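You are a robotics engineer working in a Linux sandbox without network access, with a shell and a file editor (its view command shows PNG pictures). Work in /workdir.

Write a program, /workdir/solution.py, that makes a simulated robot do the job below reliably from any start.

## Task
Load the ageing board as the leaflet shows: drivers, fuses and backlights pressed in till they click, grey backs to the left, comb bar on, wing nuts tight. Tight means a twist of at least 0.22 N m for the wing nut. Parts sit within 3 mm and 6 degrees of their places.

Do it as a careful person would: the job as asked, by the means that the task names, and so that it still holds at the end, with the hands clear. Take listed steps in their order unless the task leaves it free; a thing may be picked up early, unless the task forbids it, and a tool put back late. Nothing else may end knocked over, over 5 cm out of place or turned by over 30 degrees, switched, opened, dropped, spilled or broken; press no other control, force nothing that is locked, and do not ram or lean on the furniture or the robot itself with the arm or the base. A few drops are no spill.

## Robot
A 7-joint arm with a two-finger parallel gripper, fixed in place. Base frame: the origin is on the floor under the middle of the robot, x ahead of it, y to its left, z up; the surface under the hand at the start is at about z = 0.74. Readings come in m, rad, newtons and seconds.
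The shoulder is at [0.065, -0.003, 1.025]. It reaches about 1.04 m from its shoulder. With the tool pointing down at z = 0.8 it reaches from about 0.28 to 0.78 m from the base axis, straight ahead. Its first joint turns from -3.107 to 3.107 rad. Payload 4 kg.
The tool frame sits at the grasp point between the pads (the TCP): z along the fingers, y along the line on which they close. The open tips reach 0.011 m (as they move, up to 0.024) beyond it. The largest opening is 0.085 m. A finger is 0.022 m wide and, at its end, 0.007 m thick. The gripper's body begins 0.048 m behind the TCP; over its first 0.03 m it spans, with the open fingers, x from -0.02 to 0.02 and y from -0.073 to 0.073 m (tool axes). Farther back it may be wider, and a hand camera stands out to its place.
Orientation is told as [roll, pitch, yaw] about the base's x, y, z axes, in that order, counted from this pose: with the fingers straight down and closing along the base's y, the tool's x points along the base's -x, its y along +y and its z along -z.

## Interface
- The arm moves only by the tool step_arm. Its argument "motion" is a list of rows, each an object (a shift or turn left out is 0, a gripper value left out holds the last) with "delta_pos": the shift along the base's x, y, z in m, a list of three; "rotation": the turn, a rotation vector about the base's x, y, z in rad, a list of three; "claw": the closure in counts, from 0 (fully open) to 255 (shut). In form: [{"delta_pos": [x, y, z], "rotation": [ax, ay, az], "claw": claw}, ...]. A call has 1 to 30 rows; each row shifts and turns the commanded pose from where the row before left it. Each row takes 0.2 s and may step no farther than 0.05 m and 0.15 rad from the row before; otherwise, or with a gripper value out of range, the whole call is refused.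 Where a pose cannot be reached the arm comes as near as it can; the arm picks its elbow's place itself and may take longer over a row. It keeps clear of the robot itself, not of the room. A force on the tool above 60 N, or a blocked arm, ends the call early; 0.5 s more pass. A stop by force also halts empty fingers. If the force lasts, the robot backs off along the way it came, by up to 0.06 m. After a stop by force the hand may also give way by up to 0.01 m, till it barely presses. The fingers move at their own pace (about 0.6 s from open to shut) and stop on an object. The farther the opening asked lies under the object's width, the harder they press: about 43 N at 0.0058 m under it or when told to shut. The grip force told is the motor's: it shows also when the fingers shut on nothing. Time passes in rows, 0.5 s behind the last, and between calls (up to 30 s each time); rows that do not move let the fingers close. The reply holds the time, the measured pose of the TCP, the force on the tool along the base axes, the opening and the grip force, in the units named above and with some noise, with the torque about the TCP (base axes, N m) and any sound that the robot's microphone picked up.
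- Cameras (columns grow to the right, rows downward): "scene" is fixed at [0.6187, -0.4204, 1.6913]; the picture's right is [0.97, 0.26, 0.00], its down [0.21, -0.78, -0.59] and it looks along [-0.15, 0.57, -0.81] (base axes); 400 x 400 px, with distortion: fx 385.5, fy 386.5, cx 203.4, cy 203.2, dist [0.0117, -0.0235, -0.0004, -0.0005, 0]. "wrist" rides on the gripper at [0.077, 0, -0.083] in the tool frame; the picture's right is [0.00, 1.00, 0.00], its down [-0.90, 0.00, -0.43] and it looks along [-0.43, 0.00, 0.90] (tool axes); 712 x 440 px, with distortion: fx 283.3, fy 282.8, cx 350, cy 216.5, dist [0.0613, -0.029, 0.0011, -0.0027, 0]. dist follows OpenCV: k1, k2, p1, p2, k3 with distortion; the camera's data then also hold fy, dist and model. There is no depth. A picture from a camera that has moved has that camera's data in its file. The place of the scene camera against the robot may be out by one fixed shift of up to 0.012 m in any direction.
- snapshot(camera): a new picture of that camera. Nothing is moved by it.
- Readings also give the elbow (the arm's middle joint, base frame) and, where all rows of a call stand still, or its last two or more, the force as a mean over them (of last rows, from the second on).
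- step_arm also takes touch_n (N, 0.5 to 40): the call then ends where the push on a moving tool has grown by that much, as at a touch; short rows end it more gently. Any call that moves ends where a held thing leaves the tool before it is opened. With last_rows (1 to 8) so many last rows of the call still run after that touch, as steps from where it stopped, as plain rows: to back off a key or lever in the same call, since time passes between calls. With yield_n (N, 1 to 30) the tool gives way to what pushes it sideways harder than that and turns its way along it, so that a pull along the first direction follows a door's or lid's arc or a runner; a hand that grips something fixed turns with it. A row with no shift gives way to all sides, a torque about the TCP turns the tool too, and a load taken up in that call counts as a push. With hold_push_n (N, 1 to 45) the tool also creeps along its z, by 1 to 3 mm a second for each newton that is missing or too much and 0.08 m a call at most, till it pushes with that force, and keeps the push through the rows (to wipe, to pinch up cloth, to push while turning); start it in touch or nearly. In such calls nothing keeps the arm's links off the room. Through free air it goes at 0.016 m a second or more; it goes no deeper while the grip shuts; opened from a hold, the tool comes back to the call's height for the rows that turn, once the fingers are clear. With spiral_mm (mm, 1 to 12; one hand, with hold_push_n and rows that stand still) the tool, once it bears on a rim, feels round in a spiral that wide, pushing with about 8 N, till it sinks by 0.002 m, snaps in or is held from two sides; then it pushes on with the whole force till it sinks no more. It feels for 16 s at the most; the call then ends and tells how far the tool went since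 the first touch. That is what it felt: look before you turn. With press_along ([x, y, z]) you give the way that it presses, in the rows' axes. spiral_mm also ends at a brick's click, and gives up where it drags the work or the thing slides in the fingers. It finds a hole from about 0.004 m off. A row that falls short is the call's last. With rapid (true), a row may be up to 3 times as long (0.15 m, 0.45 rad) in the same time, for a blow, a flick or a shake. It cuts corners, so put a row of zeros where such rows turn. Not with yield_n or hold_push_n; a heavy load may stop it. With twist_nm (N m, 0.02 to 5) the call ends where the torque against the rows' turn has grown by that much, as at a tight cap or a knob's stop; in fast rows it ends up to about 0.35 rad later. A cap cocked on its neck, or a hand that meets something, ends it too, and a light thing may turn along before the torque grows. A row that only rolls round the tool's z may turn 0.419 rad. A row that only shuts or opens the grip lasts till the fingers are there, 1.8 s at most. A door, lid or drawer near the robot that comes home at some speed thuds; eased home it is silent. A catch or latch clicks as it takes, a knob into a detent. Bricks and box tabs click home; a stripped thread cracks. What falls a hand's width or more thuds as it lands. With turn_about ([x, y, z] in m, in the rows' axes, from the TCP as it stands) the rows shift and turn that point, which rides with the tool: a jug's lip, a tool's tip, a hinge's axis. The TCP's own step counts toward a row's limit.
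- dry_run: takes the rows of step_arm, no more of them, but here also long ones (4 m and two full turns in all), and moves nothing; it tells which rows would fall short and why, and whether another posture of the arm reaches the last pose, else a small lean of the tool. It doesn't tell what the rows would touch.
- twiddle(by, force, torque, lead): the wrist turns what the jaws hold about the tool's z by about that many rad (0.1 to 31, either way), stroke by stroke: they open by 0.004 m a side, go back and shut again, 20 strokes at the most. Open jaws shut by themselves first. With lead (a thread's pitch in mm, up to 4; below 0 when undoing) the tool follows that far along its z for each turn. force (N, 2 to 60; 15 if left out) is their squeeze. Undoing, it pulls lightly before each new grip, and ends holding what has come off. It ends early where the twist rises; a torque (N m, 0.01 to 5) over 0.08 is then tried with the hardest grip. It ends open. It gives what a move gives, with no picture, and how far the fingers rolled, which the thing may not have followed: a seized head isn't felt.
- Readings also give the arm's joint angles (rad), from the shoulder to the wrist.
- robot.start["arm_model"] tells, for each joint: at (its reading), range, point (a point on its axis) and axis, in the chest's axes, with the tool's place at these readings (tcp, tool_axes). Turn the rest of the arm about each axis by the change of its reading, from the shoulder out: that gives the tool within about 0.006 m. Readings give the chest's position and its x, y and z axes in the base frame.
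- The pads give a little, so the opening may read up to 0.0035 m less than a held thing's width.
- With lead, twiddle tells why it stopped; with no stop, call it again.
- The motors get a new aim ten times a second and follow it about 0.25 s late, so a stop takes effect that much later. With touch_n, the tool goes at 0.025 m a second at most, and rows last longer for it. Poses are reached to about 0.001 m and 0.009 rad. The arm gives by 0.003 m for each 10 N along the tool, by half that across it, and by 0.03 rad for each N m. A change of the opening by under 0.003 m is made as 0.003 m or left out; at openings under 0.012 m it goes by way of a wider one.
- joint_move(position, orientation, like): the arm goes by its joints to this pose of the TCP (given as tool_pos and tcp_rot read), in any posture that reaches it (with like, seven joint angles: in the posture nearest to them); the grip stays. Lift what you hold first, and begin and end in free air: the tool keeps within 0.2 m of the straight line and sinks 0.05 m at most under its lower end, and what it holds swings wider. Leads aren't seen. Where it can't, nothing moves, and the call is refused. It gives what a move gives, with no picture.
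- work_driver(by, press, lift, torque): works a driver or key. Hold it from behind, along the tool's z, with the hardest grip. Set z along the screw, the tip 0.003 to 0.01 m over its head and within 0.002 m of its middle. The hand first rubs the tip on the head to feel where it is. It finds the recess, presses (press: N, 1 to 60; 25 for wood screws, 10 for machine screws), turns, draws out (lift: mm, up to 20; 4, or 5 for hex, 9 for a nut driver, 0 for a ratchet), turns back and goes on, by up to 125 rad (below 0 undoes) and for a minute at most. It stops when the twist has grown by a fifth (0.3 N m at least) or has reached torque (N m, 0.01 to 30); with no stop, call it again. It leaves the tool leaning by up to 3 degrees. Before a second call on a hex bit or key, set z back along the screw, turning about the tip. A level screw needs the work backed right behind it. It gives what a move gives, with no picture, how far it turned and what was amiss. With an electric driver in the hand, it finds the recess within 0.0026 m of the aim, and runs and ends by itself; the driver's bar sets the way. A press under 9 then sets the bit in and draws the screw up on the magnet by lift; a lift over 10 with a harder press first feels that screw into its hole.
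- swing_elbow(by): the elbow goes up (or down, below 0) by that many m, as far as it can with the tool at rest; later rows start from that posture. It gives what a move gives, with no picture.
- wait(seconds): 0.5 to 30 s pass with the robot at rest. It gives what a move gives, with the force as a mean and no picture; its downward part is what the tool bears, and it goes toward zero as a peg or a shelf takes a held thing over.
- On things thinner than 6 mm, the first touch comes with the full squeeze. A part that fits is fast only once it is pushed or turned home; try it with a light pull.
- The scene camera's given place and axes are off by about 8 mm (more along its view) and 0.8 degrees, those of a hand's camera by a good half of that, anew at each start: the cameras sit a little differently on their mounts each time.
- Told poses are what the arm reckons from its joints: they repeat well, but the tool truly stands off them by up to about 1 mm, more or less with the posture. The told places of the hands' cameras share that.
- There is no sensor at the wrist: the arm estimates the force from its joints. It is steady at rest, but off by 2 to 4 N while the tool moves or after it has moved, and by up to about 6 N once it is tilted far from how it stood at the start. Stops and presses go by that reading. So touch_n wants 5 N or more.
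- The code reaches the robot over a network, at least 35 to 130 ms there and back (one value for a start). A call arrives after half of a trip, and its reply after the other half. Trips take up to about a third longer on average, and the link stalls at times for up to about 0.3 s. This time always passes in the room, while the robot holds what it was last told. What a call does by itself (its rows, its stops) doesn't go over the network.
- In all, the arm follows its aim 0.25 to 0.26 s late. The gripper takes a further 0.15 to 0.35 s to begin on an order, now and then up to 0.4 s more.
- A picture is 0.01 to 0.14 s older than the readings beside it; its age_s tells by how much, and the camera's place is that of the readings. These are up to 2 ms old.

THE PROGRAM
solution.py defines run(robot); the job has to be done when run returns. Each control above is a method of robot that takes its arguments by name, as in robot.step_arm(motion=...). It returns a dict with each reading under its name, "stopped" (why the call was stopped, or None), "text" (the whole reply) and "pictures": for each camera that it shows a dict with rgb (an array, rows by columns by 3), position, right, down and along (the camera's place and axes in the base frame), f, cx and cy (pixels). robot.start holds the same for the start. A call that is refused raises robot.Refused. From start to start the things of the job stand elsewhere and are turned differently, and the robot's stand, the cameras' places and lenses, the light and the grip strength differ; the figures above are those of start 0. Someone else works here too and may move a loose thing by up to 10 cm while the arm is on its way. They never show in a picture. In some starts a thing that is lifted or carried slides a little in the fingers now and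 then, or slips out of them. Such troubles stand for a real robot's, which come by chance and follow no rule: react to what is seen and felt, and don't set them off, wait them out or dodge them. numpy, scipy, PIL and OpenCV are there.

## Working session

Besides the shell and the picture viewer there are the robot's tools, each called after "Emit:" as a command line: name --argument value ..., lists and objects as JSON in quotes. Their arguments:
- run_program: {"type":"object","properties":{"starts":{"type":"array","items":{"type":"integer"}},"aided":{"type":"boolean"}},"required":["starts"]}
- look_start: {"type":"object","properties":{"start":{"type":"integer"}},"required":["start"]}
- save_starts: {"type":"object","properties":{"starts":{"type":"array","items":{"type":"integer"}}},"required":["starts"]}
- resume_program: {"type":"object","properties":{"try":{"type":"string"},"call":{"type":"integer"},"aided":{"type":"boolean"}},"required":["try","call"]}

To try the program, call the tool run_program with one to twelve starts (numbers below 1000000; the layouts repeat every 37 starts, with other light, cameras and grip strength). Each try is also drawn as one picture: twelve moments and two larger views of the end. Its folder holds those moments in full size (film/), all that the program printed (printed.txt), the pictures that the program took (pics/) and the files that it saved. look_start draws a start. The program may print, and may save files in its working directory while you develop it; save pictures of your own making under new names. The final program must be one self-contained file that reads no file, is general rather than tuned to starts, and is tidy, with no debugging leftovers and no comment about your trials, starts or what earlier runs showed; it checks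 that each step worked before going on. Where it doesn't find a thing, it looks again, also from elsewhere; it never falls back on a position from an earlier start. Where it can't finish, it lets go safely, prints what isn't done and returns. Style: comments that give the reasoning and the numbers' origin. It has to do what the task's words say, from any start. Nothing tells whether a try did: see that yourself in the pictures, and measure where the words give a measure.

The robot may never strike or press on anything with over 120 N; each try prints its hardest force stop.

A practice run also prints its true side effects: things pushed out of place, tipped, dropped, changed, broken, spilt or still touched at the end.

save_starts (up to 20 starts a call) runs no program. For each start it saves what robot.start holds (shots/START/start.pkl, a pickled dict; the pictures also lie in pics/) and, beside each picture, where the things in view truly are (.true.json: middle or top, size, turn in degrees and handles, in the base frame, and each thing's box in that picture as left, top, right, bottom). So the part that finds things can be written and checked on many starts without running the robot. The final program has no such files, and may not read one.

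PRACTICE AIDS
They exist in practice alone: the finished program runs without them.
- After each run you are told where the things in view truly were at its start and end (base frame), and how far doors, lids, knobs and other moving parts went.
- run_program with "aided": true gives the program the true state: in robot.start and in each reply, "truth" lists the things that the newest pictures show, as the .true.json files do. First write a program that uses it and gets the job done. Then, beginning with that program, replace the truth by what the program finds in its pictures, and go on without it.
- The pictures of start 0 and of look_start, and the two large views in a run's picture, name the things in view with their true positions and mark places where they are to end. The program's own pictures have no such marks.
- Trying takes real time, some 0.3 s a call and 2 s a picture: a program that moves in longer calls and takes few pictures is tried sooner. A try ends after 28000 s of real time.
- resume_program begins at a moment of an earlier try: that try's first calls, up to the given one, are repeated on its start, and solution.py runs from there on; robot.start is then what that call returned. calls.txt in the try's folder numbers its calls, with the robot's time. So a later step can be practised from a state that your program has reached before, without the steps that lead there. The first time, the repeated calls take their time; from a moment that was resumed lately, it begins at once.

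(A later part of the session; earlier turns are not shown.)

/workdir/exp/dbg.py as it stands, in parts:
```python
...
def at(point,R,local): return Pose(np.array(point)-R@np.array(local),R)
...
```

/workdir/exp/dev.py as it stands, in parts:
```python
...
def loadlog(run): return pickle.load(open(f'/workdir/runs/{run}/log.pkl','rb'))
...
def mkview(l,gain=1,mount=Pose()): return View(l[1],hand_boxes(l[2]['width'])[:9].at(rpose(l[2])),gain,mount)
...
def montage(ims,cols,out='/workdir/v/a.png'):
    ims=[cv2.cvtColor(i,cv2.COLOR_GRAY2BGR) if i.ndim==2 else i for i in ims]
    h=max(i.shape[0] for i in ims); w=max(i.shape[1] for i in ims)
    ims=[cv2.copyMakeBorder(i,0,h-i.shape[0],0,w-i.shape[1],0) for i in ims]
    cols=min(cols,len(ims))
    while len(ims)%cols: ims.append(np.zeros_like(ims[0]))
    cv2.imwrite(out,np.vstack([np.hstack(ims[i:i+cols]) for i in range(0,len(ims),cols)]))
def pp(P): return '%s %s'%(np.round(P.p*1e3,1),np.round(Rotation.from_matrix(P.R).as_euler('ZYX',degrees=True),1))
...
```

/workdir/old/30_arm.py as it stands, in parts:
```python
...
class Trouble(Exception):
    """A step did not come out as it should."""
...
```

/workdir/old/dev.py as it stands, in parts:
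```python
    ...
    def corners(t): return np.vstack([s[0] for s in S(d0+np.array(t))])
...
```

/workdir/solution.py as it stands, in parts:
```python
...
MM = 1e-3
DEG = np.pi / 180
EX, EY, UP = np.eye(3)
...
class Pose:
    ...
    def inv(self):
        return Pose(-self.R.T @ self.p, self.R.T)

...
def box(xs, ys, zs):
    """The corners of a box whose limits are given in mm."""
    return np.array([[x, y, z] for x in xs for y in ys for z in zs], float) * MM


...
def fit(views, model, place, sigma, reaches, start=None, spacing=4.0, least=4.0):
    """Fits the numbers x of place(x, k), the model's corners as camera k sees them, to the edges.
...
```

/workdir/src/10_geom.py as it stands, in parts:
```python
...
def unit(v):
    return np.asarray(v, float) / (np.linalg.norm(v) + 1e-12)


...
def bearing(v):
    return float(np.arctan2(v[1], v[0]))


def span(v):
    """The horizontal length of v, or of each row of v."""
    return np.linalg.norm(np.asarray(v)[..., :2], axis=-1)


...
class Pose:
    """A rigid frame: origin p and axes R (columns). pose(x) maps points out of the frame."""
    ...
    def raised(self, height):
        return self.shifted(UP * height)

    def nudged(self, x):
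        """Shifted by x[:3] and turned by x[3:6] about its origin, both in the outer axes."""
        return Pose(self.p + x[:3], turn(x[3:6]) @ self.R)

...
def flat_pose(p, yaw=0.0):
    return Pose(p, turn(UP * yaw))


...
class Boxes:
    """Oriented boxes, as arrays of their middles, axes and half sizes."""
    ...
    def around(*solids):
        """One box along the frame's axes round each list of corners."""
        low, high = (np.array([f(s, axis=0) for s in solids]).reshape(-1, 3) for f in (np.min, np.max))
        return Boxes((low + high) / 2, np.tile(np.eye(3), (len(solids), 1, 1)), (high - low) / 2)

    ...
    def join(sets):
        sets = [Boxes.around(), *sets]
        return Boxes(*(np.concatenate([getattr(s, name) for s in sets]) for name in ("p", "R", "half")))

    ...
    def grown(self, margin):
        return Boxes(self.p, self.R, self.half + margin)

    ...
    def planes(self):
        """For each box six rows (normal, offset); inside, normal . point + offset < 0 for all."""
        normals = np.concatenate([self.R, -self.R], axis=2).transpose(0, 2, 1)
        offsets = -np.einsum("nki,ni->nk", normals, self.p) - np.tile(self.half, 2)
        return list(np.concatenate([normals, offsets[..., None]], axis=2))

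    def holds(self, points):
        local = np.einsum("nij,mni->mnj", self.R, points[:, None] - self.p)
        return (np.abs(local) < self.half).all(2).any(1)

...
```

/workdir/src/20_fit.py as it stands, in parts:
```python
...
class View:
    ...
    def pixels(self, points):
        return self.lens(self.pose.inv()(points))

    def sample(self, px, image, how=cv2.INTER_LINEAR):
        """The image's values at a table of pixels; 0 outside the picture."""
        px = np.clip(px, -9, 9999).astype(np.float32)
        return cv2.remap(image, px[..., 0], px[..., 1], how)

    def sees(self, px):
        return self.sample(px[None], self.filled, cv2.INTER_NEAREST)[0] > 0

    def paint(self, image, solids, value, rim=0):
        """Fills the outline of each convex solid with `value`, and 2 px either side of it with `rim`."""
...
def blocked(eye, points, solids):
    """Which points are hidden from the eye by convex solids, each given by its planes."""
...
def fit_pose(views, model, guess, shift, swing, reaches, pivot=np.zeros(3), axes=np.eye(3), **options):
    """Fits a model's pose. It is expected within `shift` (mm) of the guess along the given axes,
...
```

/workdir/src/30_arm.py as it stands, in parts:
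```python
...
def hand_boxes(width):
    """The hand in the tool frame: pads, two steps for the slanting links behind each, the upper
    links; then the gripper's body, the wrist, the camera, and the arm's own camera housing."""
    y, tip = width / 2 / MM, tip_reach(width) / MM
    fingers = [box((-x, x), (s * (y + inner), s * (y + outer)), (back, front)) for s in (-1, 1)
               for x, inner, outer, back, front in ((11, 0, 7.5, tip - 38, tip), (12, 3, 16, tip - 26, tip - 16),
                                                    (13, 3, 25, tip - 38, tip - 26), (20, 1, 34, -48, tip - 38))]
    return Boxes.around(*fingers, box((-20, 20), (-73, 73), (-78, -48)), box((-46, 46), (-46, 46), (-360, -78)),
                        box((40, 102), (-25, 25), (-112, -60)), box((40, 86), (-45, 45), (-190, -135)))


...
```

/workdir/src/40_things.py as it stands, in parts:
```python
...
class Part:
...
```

View /workdir/v/a.png

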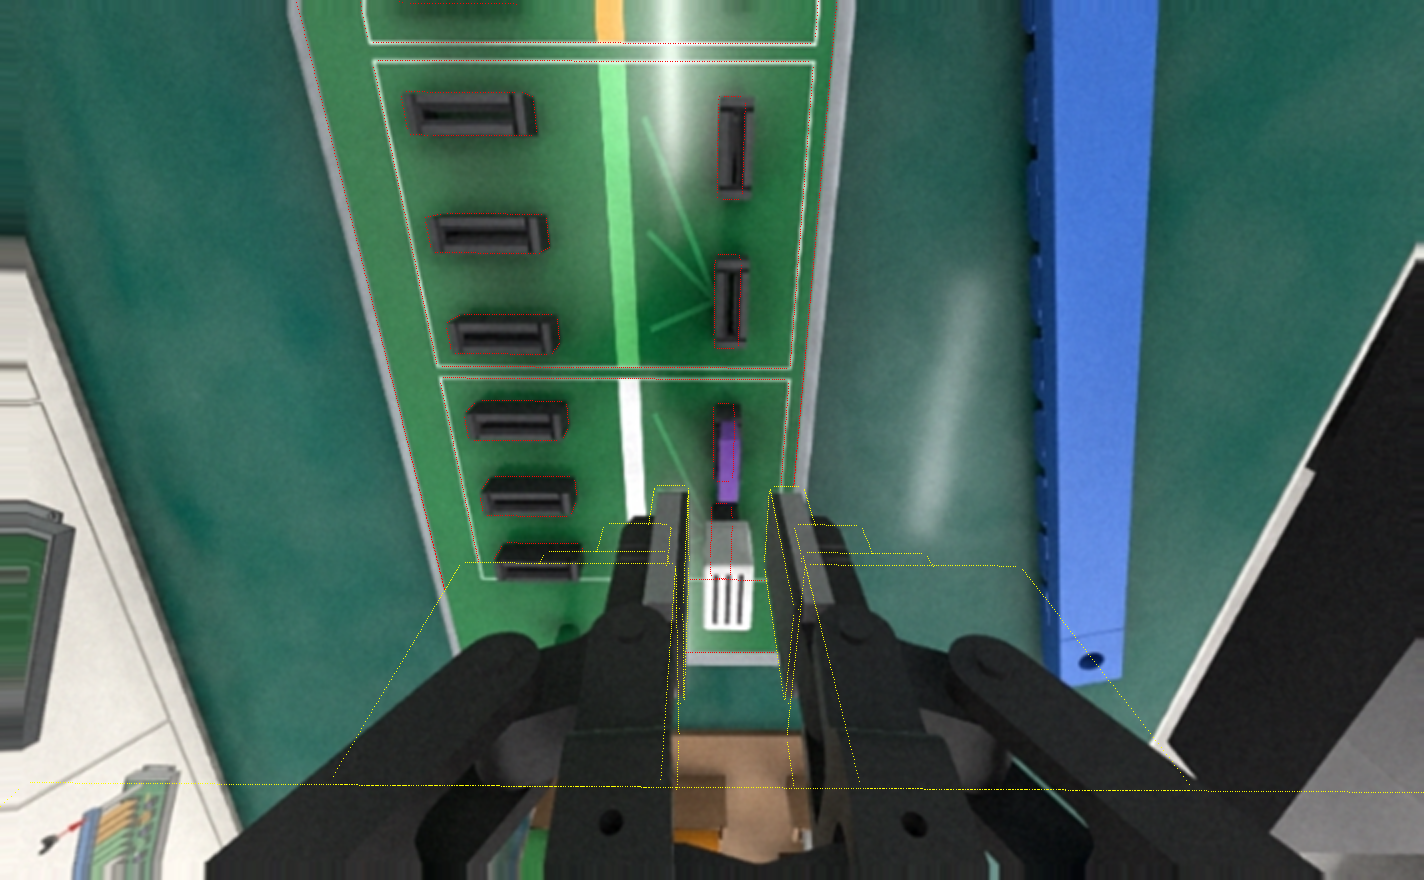

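```bash
cd /workdir && sed -i 's/(12, 3, 16, tip - 26, tip - 16)/(13.5, 3, 16, tip - 26, tip - 16)/; s/(13, 3, 25, tip - 38, tip - 26)/(13.5, 3, 25, tip - 38, tip - 26)/' src/30_arm.py && cat > src/50_bench.py <<'E'


# ---------------------------------------------------------------- what is where

# Colours after balancing a picture so that the table top shows as TABLE_COLOUR.
TABLE_COLOUR, BROWN, PRINT_GREEN = np.array([[46, 100, 88], [128, 104, 82], [50, 118, 72]], float)
PAINTS = {"white": (1, 1, 1), "green": (0.48, 1, 0.48), "orange": (1, 0.6, 0.16),
          "purple": (0.62, 0.36, 1), "blue": (0.25, 0.45, 1)}


def colour_scores(rgb):
    """How near each colour is in hue to each of PAINTS, as cosines."""
    rgb = np.asarray(rgb) / (np.linalg.norm(rgb, axis=-1, keepdims=True) + 1e-6)
    return rgb @ np.array([unit(paint) for paint in PAINTS.values()]).T


def colour_at(views, points, screens=Boxes.around()):
    """The median colour of some points over the views that show them; black if none does."""
    seen = []
    for view in views:
        px = view.pixels(points)
        shown = view.sees(px) & ~blocked(view.pose.p, points, (view.hand + screens).planes())
        seen.extend(view.sample(px[None], view.rgb)[0][shown])
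    return np.median(seen, axis=0) if seen else np.zeros(3)


def disc(diameter):
    return cv2.getStructuringElement(cv2.MORPH_ELLIPSE, (int(diameter) | 1,) * 2)


def grid(frame, half_x, half_y, cell):
    """A table of points on the frame's level plane."""
    x, y = np.meshgrid(np.arange(-half_x, half_x, cell), np.arange(-half_y, half_y, cell))
    return frame(np.dstack([x, y, 0 * x]))


def coverage(views, points, test):
    """For each point the share of the views showing it in which its colour passes the test."""
    passed, shown = np.zeros((2, *points.shape[:2]), np.float32)
    for view in views:
        clear = view.filled.copy()
        view.paint(clear, view.hand.corners(), 0)
        px = view.pixels(points)
        clear = view.sample(px, clear, cv2.INTER_NEAREST)
        passed += clear * test(*view.sample(px, view.rgb).transpose(2, 0, 1))
        shown += clear
    return passed / np.maximum(shown, 1)


def find_patch(cover, points, inside, outside, yaws):
    """Slides and turns a stencil over the map, for the most cover inside and the least outside.

    inside and outside are lists of solids seen from above. Returns the stencil's pose and the
    mean cover inside less that outside.
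    """
    step, best = points[0, 1] - points[0, 0], (-1.0, None)
    cell, size = np.linalg.norm(step), np.abs(np.vstack(outside)).max() * 1.42
    x, y = np.meshgrid(*[np.arange(-int(size / cell), int(size / cell) + 1) * cell] * 2)
    spots = np.column_stack([x.ravel(), y.ravel(), 0 * x.ravel()])
    for yaw in yaws:
        inner, outer = (Boxes.around(*solids).grown(UP).at(flat_pose((0, 0, 0), yaw - bearing(step))).holds(spots)
                        for solids in (inside, outside))
        outer &= ~inner
        stencil = (inner / inner.sum() - outer / outer.sum()).reshape(x.shape).astype(np.float32)
        _, score, _, (col, row) = cv2.minMaxLoc(cv2.filter2D(cover, -1, stencil, borderType=cv2.BORDER_CONSTANT))
        if score > best[0]:
            best = score, flat_pose(points[row, col], yaw)
    return best[1], best[0]


def with_rim(solid):
    """A solid's corners pushed 20 mm outwards."""
    return solid + np.sign(solid) * 20 * MM


class Bench:
    """The places of the fixtures and the parts, and the specks: small cells in which something
    lies that has not been recognised yet."""

    CELL = 2 * MM

    def __init__(self):
        self.table = 0.74       # the task's figure, until the board has been measured
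        self.board = self.plate = self.rack = self.leaflet = None
        self.parts, self.zone_colours = [], ()
        self.specks, self.speck_colours = np.zeros((0, 3)), np.zeros(0, int)
        self.open_top = np.zeros((0, 3))

    # Finding the fixtures.

    def find_board(self, views):
        """The print is greener than the table and has less blue in it."""
        points = grid(flat_pose([*views[0].pose.p[:2], self.table + BOARD_HEIGHT * MM]), 0.8, 0.8, 5 * MM)
        cover = coverage(views, points, lambda r, g, b: (g > 1.2 * r) & (b < 0.76 * g))
        guess, score = find_patch(cover, points, [PRINT], [with_rim(PRINT)], np.arange(0, 180, 3) * DEG)
        if score < 0.35:
            return False
        fits = [fit_pose(views, BOARD.model, guess @ flat_pose((0, 0, 0), yaw), (10, 10, 4), (0.3, 0.3, 3),
                         (8, 6, 4, 3, 2)) for yaw in (0, np.pi)]
        self.board, share = max(fits, key=lambda f: f[1])
        return share > 0.4

    def find_surroundings(self, views):
        """The two brown plates and the leaflet. All stand about square to the board."""
        points = grid(flat_pose([*self.board.p[:2], self.table + PLATE_HEIGHT * MM], bearing(self.board.x)),
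                      0.7, 0.5, 4 * MM)
        yaws = bearing(self.board.x) + np.arange(-24, 25, 3) * DEG
        brown = coverage(views, points, lambda r, g, b: (r > 1.08 * g) & (g > 1.05 * b))
        purple = coverage(views, points + 15 * MM * UP, lambda r, g, b: (b > 1.5 * g) & (r > 1.2 * g))
        plates = []
        for _ in range(2):
            pose, score = find_patch(brown, points, [PLATE_TOP], [with_rim(PLATE_TOP)], yaws)
            if score < 0.3:
                return False
            near = span(points - pose.p) < 0.16
            brown[near] = 0
            plates.append((purple[near].sum(), pose))
        (_, self.rack), (_, self.plate) = sorted(plates, key=lambda p: p[0])       # the fuses are on the plate
        pale = coverage(views, points, lambda r, g, b: (r > 0.8 * g) & (b > 0.8 * g))
        self.leaflet, score = find_patch(pale, points - PLATE_HEIGHT * MM * UP, [box((-211, 211), (0, 60), (0, 1))],
                                         [box((-241, 241), (-30, 30), (0, 1))], yaws)
        return score > 0.3 and self.fit_surroundings(views, (16, 12, 8, 5, 3))

    def fit_surroundings(self, views, reaches):
        shares = []
        for name, model, z in (("plate", PLATE.model, PLATE_HEIGHT), ("rack", RACK.model, PLATE_HEIGHT),
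                               ("leaflet", LEAFLET, 0)):
            guess = getattr(self, name)
            pose, share = fit_pose(views, model, guess.raised(self.table + z * MM - guess.p[2]),
                                   (15, 15, 0.5), (0.05, 0.05, 4), reaches, spacing=6)
            setattr(self, name, pose)
            shares.append(share)
        return min(shares) > 0.1

    def calibrate(self, views):
        """Fits the board's pose together with the true seat of the camera on the hand, which is
        some 5 mm and half a degree from the told one. Returns that correction."""
        def place(x, k):
            # Moving the camera comes to the same as moving the board the other way.
            return views[k].pose @ (views[k].told @ Pose().nudged(x[:6])).inv() @ self.board.nudged(x[6:])

        sigma = [*mm(6, 6, 6), 0.01, 0.01, 0.01, *mm(10, 10, 5), 0.002, 0.002, 0.03]
        x, share = fit(views, BOARD.model, place, sigma, (12, 10, 8, 6, 4, 3, 2, 2), spacing=6)
        if share < 0.5:
            raise Trouble("the board does not look the same from all sides")
        self.board, mount = self.board.nudged(x[6:]), Pose().nudged(x[:6])
        self.table = self.board.p[2] - BOARD_HEIGHT * MM
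        for view in views:
            view.pose = view.told @ mount
        return mount

    def take_stock(self, views):
        """Reads the zones' colours, and enters the parts that stand in their holders."""
        stripes = [colour_scores(colour_at(views, self.board(mm(*[(x + d, -9.1, 0) for d in (-20, 0, 20)]))))
                   for x in ZONES]
        order = max(itertools.permutations(range(3)), key=lambda o: sum(s[k] for s, k in zip(stripes, o)))
        self.zone_colours = [COLOURS[k] for k in order]
        self.parts = [Part(FUSE, "purple", self.plate @ flat_pose(mm(x, y - 1, 3))) for x, y in FUSE_HOLDERS]
        self.parts += [Part(TUBE, "white", self.plate @ flat_pose(mm(x, y, 0))) for x, y in TUBE_PLACES]
        cards = [Part(CARD, None, self.rack @ flat_pose(mm(x, y, 0), 90 * DEG)) for x, y in CARD_HOLDERS]
        screens = Boxes.join(CARD.boxes.at(card.pose) for card in cards)
        for card in cards:
            # One face is the grey back. A coloured face tells the colour and the way round; a
            # white backlight's way round shows by its tab once it is out of the rack.
            faces = [colour_scores(colour_at(views, card.pose(mm(*[(x, y, 70) for x in (-8, 0, 8)])), screens))[:3]
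                     for y in (-2, 2)]
            front = max((0, 1), key=lambda k: faces[k][1:].max() - faces[k][0])
            card.colour = COLOURS[faces[front].argmax()]
            if front and card.colour != "white":
                card.pose = card.pose @ flat_pose((0, 0, 0), np.pi)
        self.parts += cards

    # The room that things take up.

    def tops(self):
        """The boxes that parts can lie on."""
        return Boxes.join([PLATE.base.at(self.plate), RACK.base.at(self.rack), BOARD.base.at(self.board)])

    def height_under(self, points):
        """The height of the table, plate or board under each point."""
        heights, tops = np.full(len(points), self.table), self.tops()
        for k, pose in enumerate((self.plate, self.rack, self.board)):
            heights[tops[[k]].grown(UP).holds(points)] = pose.p[2]
        return heights

    def known(self, but=None):
        """The boxes of everything recognised that stands on the tops, but for one part."""
        return Boxes.join([BOARD.fittings.at(self.board), PLATE.fittings.at(self.plate), RACK.fittings.at(self.rack),
                           LEAFLET_BOXES.at(self.leaflet)]
                          + [p.kind.boxes.at(p.pose) for p in self.parts if p is not but and p.pose])

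    def obstacles(self, but=None, margin=1.5 * MM):
        """What the hand must keep out of. A speck counts as 16 mm high, like a lying nut."""
        ground = Boxes.around(box((-2000, 2000), (-2000, 2000), (-50, 0))).at(flat_pose(UP * self.table))
        if self.leaflet is None:
            return ground.grown(UP * 0.28)      # until the leaflet is found, it may be anywhere
        count = len(self.specks)
        specks = Boxes(self.specks + 8 * MM * UP, np.tile(np.eye(3), (count, 1, 1)), np.tile(mm(2, 2, 8), (count, 1)))
        return (ground + self.tops()).grown(0.3 * MM) + (self.known(but) + specks).grown(margin)

    # Finding loose things.

    def strangeness(self, view, points, on_board):
        """How far the view's colour at each point is from that of the bare top in any light.
        NaN where something known is in the way."""
        top = view.filled.copy()
        view.paint(top, self.tops().corners()[:2], 2, rim=4)
        view.paint(top, self.tops().corners()[2:], 0)
        view.paint(top, [self.board(PRINT)], 3)
        view.paint(top, [self.board(s) for s in STRIPES], 0)
        view.paint(top, (self.known() + view.hand).corners(), 0)
        px = view.pixels(points)
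        top = view.sample(px, top * view.filled, cv2.INTER_NEAREST)
        rgb = view.sample(px, view.rgb)
        off = []
        for bare in (TABLE_COLOUR, BROWN, PRINT_GREEN):
            light = np.clip(rgb @ bare / (bare @ bare), 0, 1.35)       # shadows darken without limit
            off.append(np.linalg.norm(rgb - light[..., None] * bare, axis=2))
        off = np.choose(top, [np.nan, *off, np.minimum(off[0], off[1])])
        return np.where((top == 3) == on_board, off, np.nan), rgb

    def map_specks(self, views, frame, half_x, half_y):
        """Renews the specks in a rectangle. Glare wanders from view to view and things do not,
        so a cell holds something only if it looks strange in every view that shows it."""
        points = grid(frame, half_x, half_y, self.CELL)
        points[..., 2] = self.height_under(points.reshape(-1, 3)).reshape(points.shape[:2])
        on_board = points[..., 2] > self.table + 15 * MM
        off, rgb = map(np.array, zip(*(self.strangeness(v, points + 4 * MM * UP, on_board) for v in views)))
        shown = ~np.isnan(off)
        seen = shown.sum(0) >= 2
        strange = (seen & (np.where(shown, off, np.inf).min(0) > 24)).astype(np.uint8)
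        # What is wider than any part is the floor beside the table.
        floor = cv2.morphologyEx(strange | ~shown.any(0), cv2.MORPH_OPEN, disc(60 * MM / self.CELL)) & strange
        floor = cv2.dilate(floor, disc(5))
        strange = cv2.morphologyEx(strange & (1 - floor), cv2.MORPH_OPEN, np.ones((2, 2)))
        if not len(self.open_top):
            _, regions = cv2.connectedComponents(cv2.erode(1 - floor, disc(5)) & cv2.dilate(seen.astype(np.uint8), disc(9)))
            table = regions == np.bincount(regions[regions > 0]).argmax()
            inland = cv2.erode(table.astype(np.uint8), disc(70 * MM / self.CELL), borderValue=0)[::10, ::10]
            self.open_top = points[::10, ::10][inland > 0]
            strange &= cv2.dilate(table.astype(np.uint8), disc(5))
        cells = np.rint((frame.inv()(self.specks)[:, :2] + [half_x, half_y]) / self.CELL).astype(int)
        within = ((cells >= 0) & (cells < seen.shape[::-1])).all(1)
        stale = within & seen[cells[:, 1] * within, cells[:, 0] * within]
        rows, cols = (2 * k for k in np.nonzero(strange[::2, ::2]))
        colours = np.nanmedian(np.where(shown[:, rows, cols, None], rgb[:, rows, cols], np.nan), axis=0)
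        self.specks = np.vstack([self.specks[~stale], points[rows, cols]])
        self.speck_colours = np.concatenate([self.speck_colours[~stale], colour_scores(colours).argmax(-1)])
        self.debug = (np.where(shown, off, np.inf).min(0), strange, floor, seen)
E
cat > exp/t2.py <<'E'
exec(open('/workdir/exp/dev.py').read())
def gain_of(pic):
    c=np.asarray(pic['rgb'],float).reshape(-1,3); r,g,b=c.T
    return TABLE_COLOUR/np.median(c[(g>1.5*r)&(b>0.72*g)&(b<1.1*g)&(g>25)],axis=0)
def survey(run):
    L=loadlog(run); t=time.time(); b=Bench()
    Vs=[mkview(l,gain_of(l[1])) for l in L]
    ok=b.find_board(Vs[:1]); print(run,'board',ok,pp(b.board),'%.1fs'%(time.time()-t))
    ok=b.find_surroundings(Vs[:9]); print(' surr',ok,pp(b.plate),pp(b.rack),pp(b.leaflet),'%.1fs'%(time.time()-t))
    m=b.calibrate(Vs); print(' cal',pp(m),pp(b.board),'%.1fs'%(time.time()-t))
    b.fit_surroundings(Vs,(8,5,3,2)); print(' rel',pp(b.board.inv()@b.plate),pp(b.board.inv()@b.rack),pp(b.board.inv()@b.leaflet))
    b.take_stock(Vs); print(' ',b.zone_colours,[p.colour[0]+('' if p.pose.y@b.board.x<0 else '!') for p in b.parts if p.kind is CARD])
    b.map_specks(Vs,flat_pose(b.board([0.05,0,0]),bearing(b.board.x)),0.65,0.38); print(' specks',len(b.specks),'%.1fs'%(time.time()-t))
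    return b,Vs,L
def specmap(b,half_x=0.65,half_y=0.38):
    off,strange,floor,seen=b.debug
    im=cv2.cvtColor(np.clip(np.nan_to_num(off,posinf=0)*3,0,255).astype('u1'),cv2.COLOR_GRAY2BGR); im[floor>0]//=3; im[~seen]=(60,0,0)
    f=flat_pose(b.board([0.05,0,0]),bearing(b.board.x))
    for p in b.open_top:
        c=np.rint((f.inv()(p)[:2]+[half_x,half_y])/b.CELL).astype(int); im[c[1],c[0]]=(0,255,255)
    for p,k in zip(b.specks,b.speck_colours):
        c=np.rint((f.inv()(p)[:2]+[half_x,half_y])/b.CELL).astype(int); im[c[1]:c[1]+2,c[0]:c[0]+2]=[(0,0,255),(0,255,0),(0,140,255),(255,0,255),(255,120,0)][k]
    return im[::-1].copy()
if __name__=='__main__':
    montage([specmap(survey(f'010_start{s}')[0]) for s in (0,5,2,7)],2)
E
python3 exp/t2.py
```

```text
010_start0 board True [518.6 239.8 756.2] [-45.    0.2  -0.1] 0.6s
 surr False [726.3  16.2 743.1] [-44.9   0.    0. ] [280.4 449.7 743.4] [-44.9  -0.   -0. ] [ 510.7 -458.8  740. ] [-45.   0.   0.] 1.2s
 cal [ 0.1 -1.1 -3.4] [ 0.  -0.1  0.3] [523.1 241.1 760.7] [-45.    0.   -0.1] 1.5s
 rel [304.9 -12.4 -16.9] [0.  0.  0.1] [-320.3  -20.2  -17.5] [ 0.  -0.   0.1] [ 485.9 -503.8  -22.2] [ 0.  -0.   0.1]
  ['white', 'green', 'orange'] ['w', 'o', 'g', 'o', 'w', 'o', 'g', 'g', 'w']
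 specks 3094 2.4s
010_start5 board True [481.1 270.1 758.2] [-45.    0.2  -0.1] 0.6s
 surr False [688.3  46.  744.8] [-45.1  -0.    0. ] [247.  480.1 745.2] [-44.7  -0.    0. ] [ 467.7 -432.9  740. ] [-47.1  -0.    0. ] 1.2s
 cal [-3.9 -4.8 -2.9] [-0.1 -0.1  0.2] [487.6 276.5 762.4] [-44.9   0.1  -0.1] 1.6s
 rel [305.3 -13.  -16.6] [-0.  -0.   0.1] [-319.9  -20.   -16.8] [-0.  -0.1  0.1] [ 480.1 -510.2  -21.9] [-3.8 -0.1  0.1]
  ['white', 'green', 'orange'] ['w', 'o', 'g', 'o', 'w', 'o', 'g', 'g', 'w']
 specks 4402 2.5s
010_start2 board True [491.8 -42.4 762.1] [-90.2  -0.1   0. ] 0.5s
 surr False [ 480.7 -351.7  743.8] [-90.2  -0.   -0. ] [471.6 279.  745.4] [-90.1  -0.   -0. ] [  22.2 -156.6  740. ] [-88.3   0.   -0. ] 1.1s
 cal [ 1.3 -2.4  7.9] [-0.1  0.6 -0.4] [491.  -49.9 758.1] [-90.1  -0.1   0. ] 1.5s
 rel [306.3 -13.1 -17.4] [-0.  0. -0.] [-320.6  -20.6  -17. ] [ 0.   0.1 -0. ] [ 114.2 -466.9  -21.6] [ 1.5  0.1 -0. ]
  ['white', 'green', 'orange'] ['w', 'o', 'g', 'o', 'w', 'o', 'g', 'g', 'w']
 specks 2438 2.4s
010_start7 board True [559.1 209.5 760.5] [-45.2   0.1   0. ] 0.6s
 surr False [765.6 -15.  743.1] [-45.2  -0.    0. ] [317.  421.3 744. ] [-45.1   0.   -0. ] [ 548.1 -489.   740. ] [-45.2   0.    0. ] 1.1s
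 cal [ 2.8  1.  -1.3] [-0.1  0.2 -0. ] [558.9 205.  762.2] [-45.  -0.  -0.] 1.5s
 rel [304.9 -12.5 -17. ] [0.1 0.  0. ] [-319.9  -19.8  -17. ] [-0.1  0.   0. ] [ 483.4 -498.1  -21.8] [-0.2  0.   0. ]
  ['white', 'green', 'orange'] ['w', 'o', 'g', 'o', 'w', 'o', 'g', 'g', 'w']
 specks 2860 2.3s/workdir/src/50_bench.py:246: RuntimeWarning: All-NaN slice encountered
  colours = np.nanmedian(np.where(shown[:, rows, cols, None], rgb[:, rows, cols], np.nan), axis=0)
```

View /workdir/v/a.png

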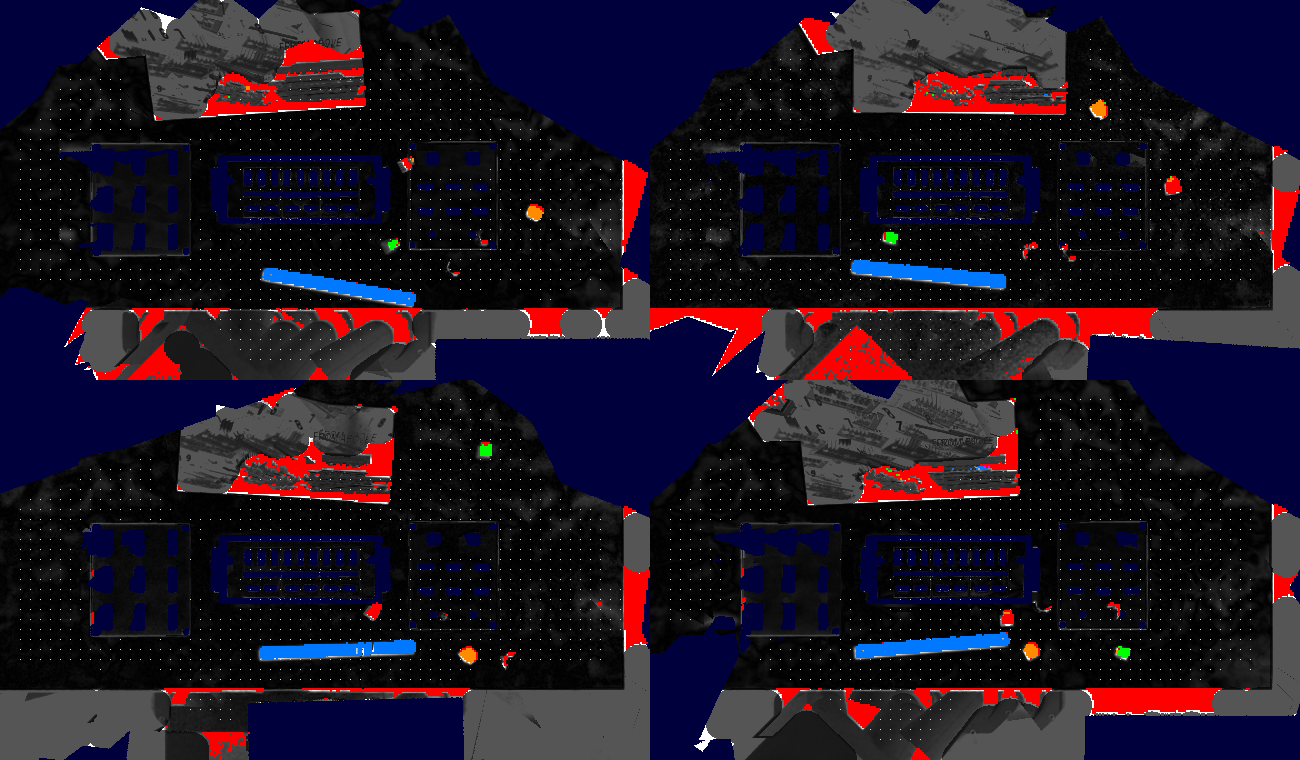

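```bash
cd /workdir && ls && cat src/10_geom.py
```

```text
dump.py
exp
old
pics
runs
shots
solution.py
src
start0
up.py
v
import itertools

import cv2
import numpy as np
from scipy.spatial import ConvexHull
from scipy.spatial.transform import Rotation

MM = 1e-3
DEG = np.pi / 180
EX, EY, UP = np.eye(3)


class Trouble(Exception):
    """A step did not come out as it should."""


# ---------------------------------------------------------------- geometry

def turn(vector):
    """The rotation matrix of a rotation vector."""
    return cv2.Rodrigues(np.asarray(vector, float))[0]


def turn_between(a, b):
    """The rotation vector (base axes) that takes orientation a to orientation b."""
    return Rotation.from_matrix(b @ a.T).as_rotvec()


def turn_onto(a, b):
    """The smallest rotation vector that takes direction a to direction b."""
    across = np.cross(a, b)
    return unit(across) * np.arctan2(np.linalg.norm(across), a @ b)


def unit(v):
    return np.asarray(v, float) / (np.linalg.norm(v) + 1e-12)


def level(v):
    """The horizontal unit vector under v."""
    return unit([v[0], v[1], 0.0])


def heading(angle):
    return np.array([np.cos(angle), np.sin(angle), 0.0])


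def bearing(v):
    return float(np.arctan2(v[1], v[0]))


def span(v):
    """The horizontal length of v, or of each row of v."""
    return np.linalg.norm(np.asarray(v)[..., :2], axis=-1)


def wrap(angle):
    return (angle + np.pi) % (2 * np.pi) - np.pi


def mm(*lengths):
    return np.array(lengths, float) * MM


class Pose:
    """A rigid frame: origin p and axes R (columns). pose(x) maps points out of the frame."""

    def __init__(self, p=(0, 0, 0), R=np.eye(3)):
        self.p, self.R = np.array(p, float), np.array(R, float)
        self.x, self.y, self.z = self.R.T

    def __call__(self, points):
        return np.asarray(points, float) @ self.R.T + self.p

    def __matmul__(self, other):
        return Pose(self(other.p), self.R @ other.R)

    def inv(self):
        return Pose(-self.R.T @ self.p, self.R.T)

    def shifted(self, d):
        return Pose(self.p + d, self.R)

    def raised(self, height):
        return self.shifted(UP * height)

    def nudged(self, x):
        """Shifted by x[:3] and turned by x[3:6] about its origin, both in the outer axes."""
        return Pose(self.p + x[:3], turn(x[3:6]) @ self.R)

    def turned(self, vector, about):
        R = turn(vector)
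        return Pose(about + R @ (self.p - about), R @ self.R)

    @property
    def tilt(self):
        return np.arccos(np.clip(self.z[2], -1, 1))


def flat_pose(p, yaw=0.0):
    return Pose(p, turn(UP * yaw))


def pose_with(R, local, point):
    """The pose with axes R whose own point `local` lies at `point`."""
    return Pose(point - R @ local, R)


def box(xs, ys, zs):
    """The corners of a box whose limits are given in mm."""
    return mm(*itertools.product(xs, ys, zs))


def rod(x, y, zs, radius):
    """The corners of an upright 24-sided prism that stands for a cylinder (mm)."""
    return mm(*[(x + radius * np.cos(a), y + radius * np.sin(a), z) for z in zs for a in np.arange(24) * np.pi / 12])


class Boxes:
    """Oriented boxes, as arrays of their middles, axes and half sizes."""

    def __init__(self, p, R, half):
        self.p, self.R, self.half = p, R, half

    @staticmethod
    def around(*solids):
        """One box along the frame's axes round each list of corners."""
        low, high = (np.array([f(s, axis=0) for s in solids]).reshape(-1, 3) for f in (np.min, np.max))
        return Boxes((low + high) / 2, np.tile(np.eye(3), (len(solids), 1, 1)), (high - low) / 2)

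    @staticmethod
    def join(sets):
        sets = [Boxes.around(), *sets]
        return Boxes(*(np.concatenate([getattr(s, name) for s in sets]) for name in ("p", "R", "half")))

    def __add__(self, other):
        return Boxes.join([self, other])

    def __getitem__(self, index):
        return Boxes(self.p[index], self.R[index], self.half[index])

    def at(self, pose):
        return Boxes(pose(self.p), pose.R @ self.R, self.half)

    def grown(self, margin):
        return Boxes(self.p, self.R, self.half + margin)

    def extent(self):
        """Half sizes along the outer axes."""
        return np.einsum("nij,nj->ni", np.abs(self.R), self.half)

    def corners(self):
        signs = np.array(list(itertools.product((-1, 1), repeat=3)))
        return self.p[:, None] + np.einsum("nij,nkj->nki", self.R, signs * self.half[:, None])

    def planes(self):
        """For each box six rows (normal, offset); inside, normal . point + offset < 0 for all."""
        normals = np.concatenate([self.R, -self.R], axis=2).transpose(0, 2, 1)
        offsets = -np.einsum("nki,ni->nk", normals, self.p) - np.tile(self.half, 2)
        return list(np.concatenate([normals, offsets[..., None]], axis=2))

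    def holds(self, points):
        local = np.einsum("nij,mni->mnj", self.R, points[:, None] - self.p)
        return (np.abs(local) < self.half).all(2).any(1)

    def meets(self, other):
        """Whether any two boxes of the two sets overlap (separating axis test)."""
        i, j = np.nonzero((np.abs(self.p[:, None] - other.p) < self.extent()[:, None] + other.extent()).all(2))
        A, B = self.R[i].transpose(0, 2, 1), other.R[j].transpose(0, 2, 1)
        axes = np.concatenate([A, B, np.cross(A[:, :, None], B[:, None]).reshape(-1, 9, 3)], axis=1)
        apart = np.abs(axes @ (self.p[i] - other.p[j])[..., None])
        room = np.abs(axes @ self.R[i]) @ self.half[i, :, None] + np.abs(axes @ other.R[j]) @ other.half[j, :, None]
        return bool((apart <= room + 1e-9).all(1).any())
```

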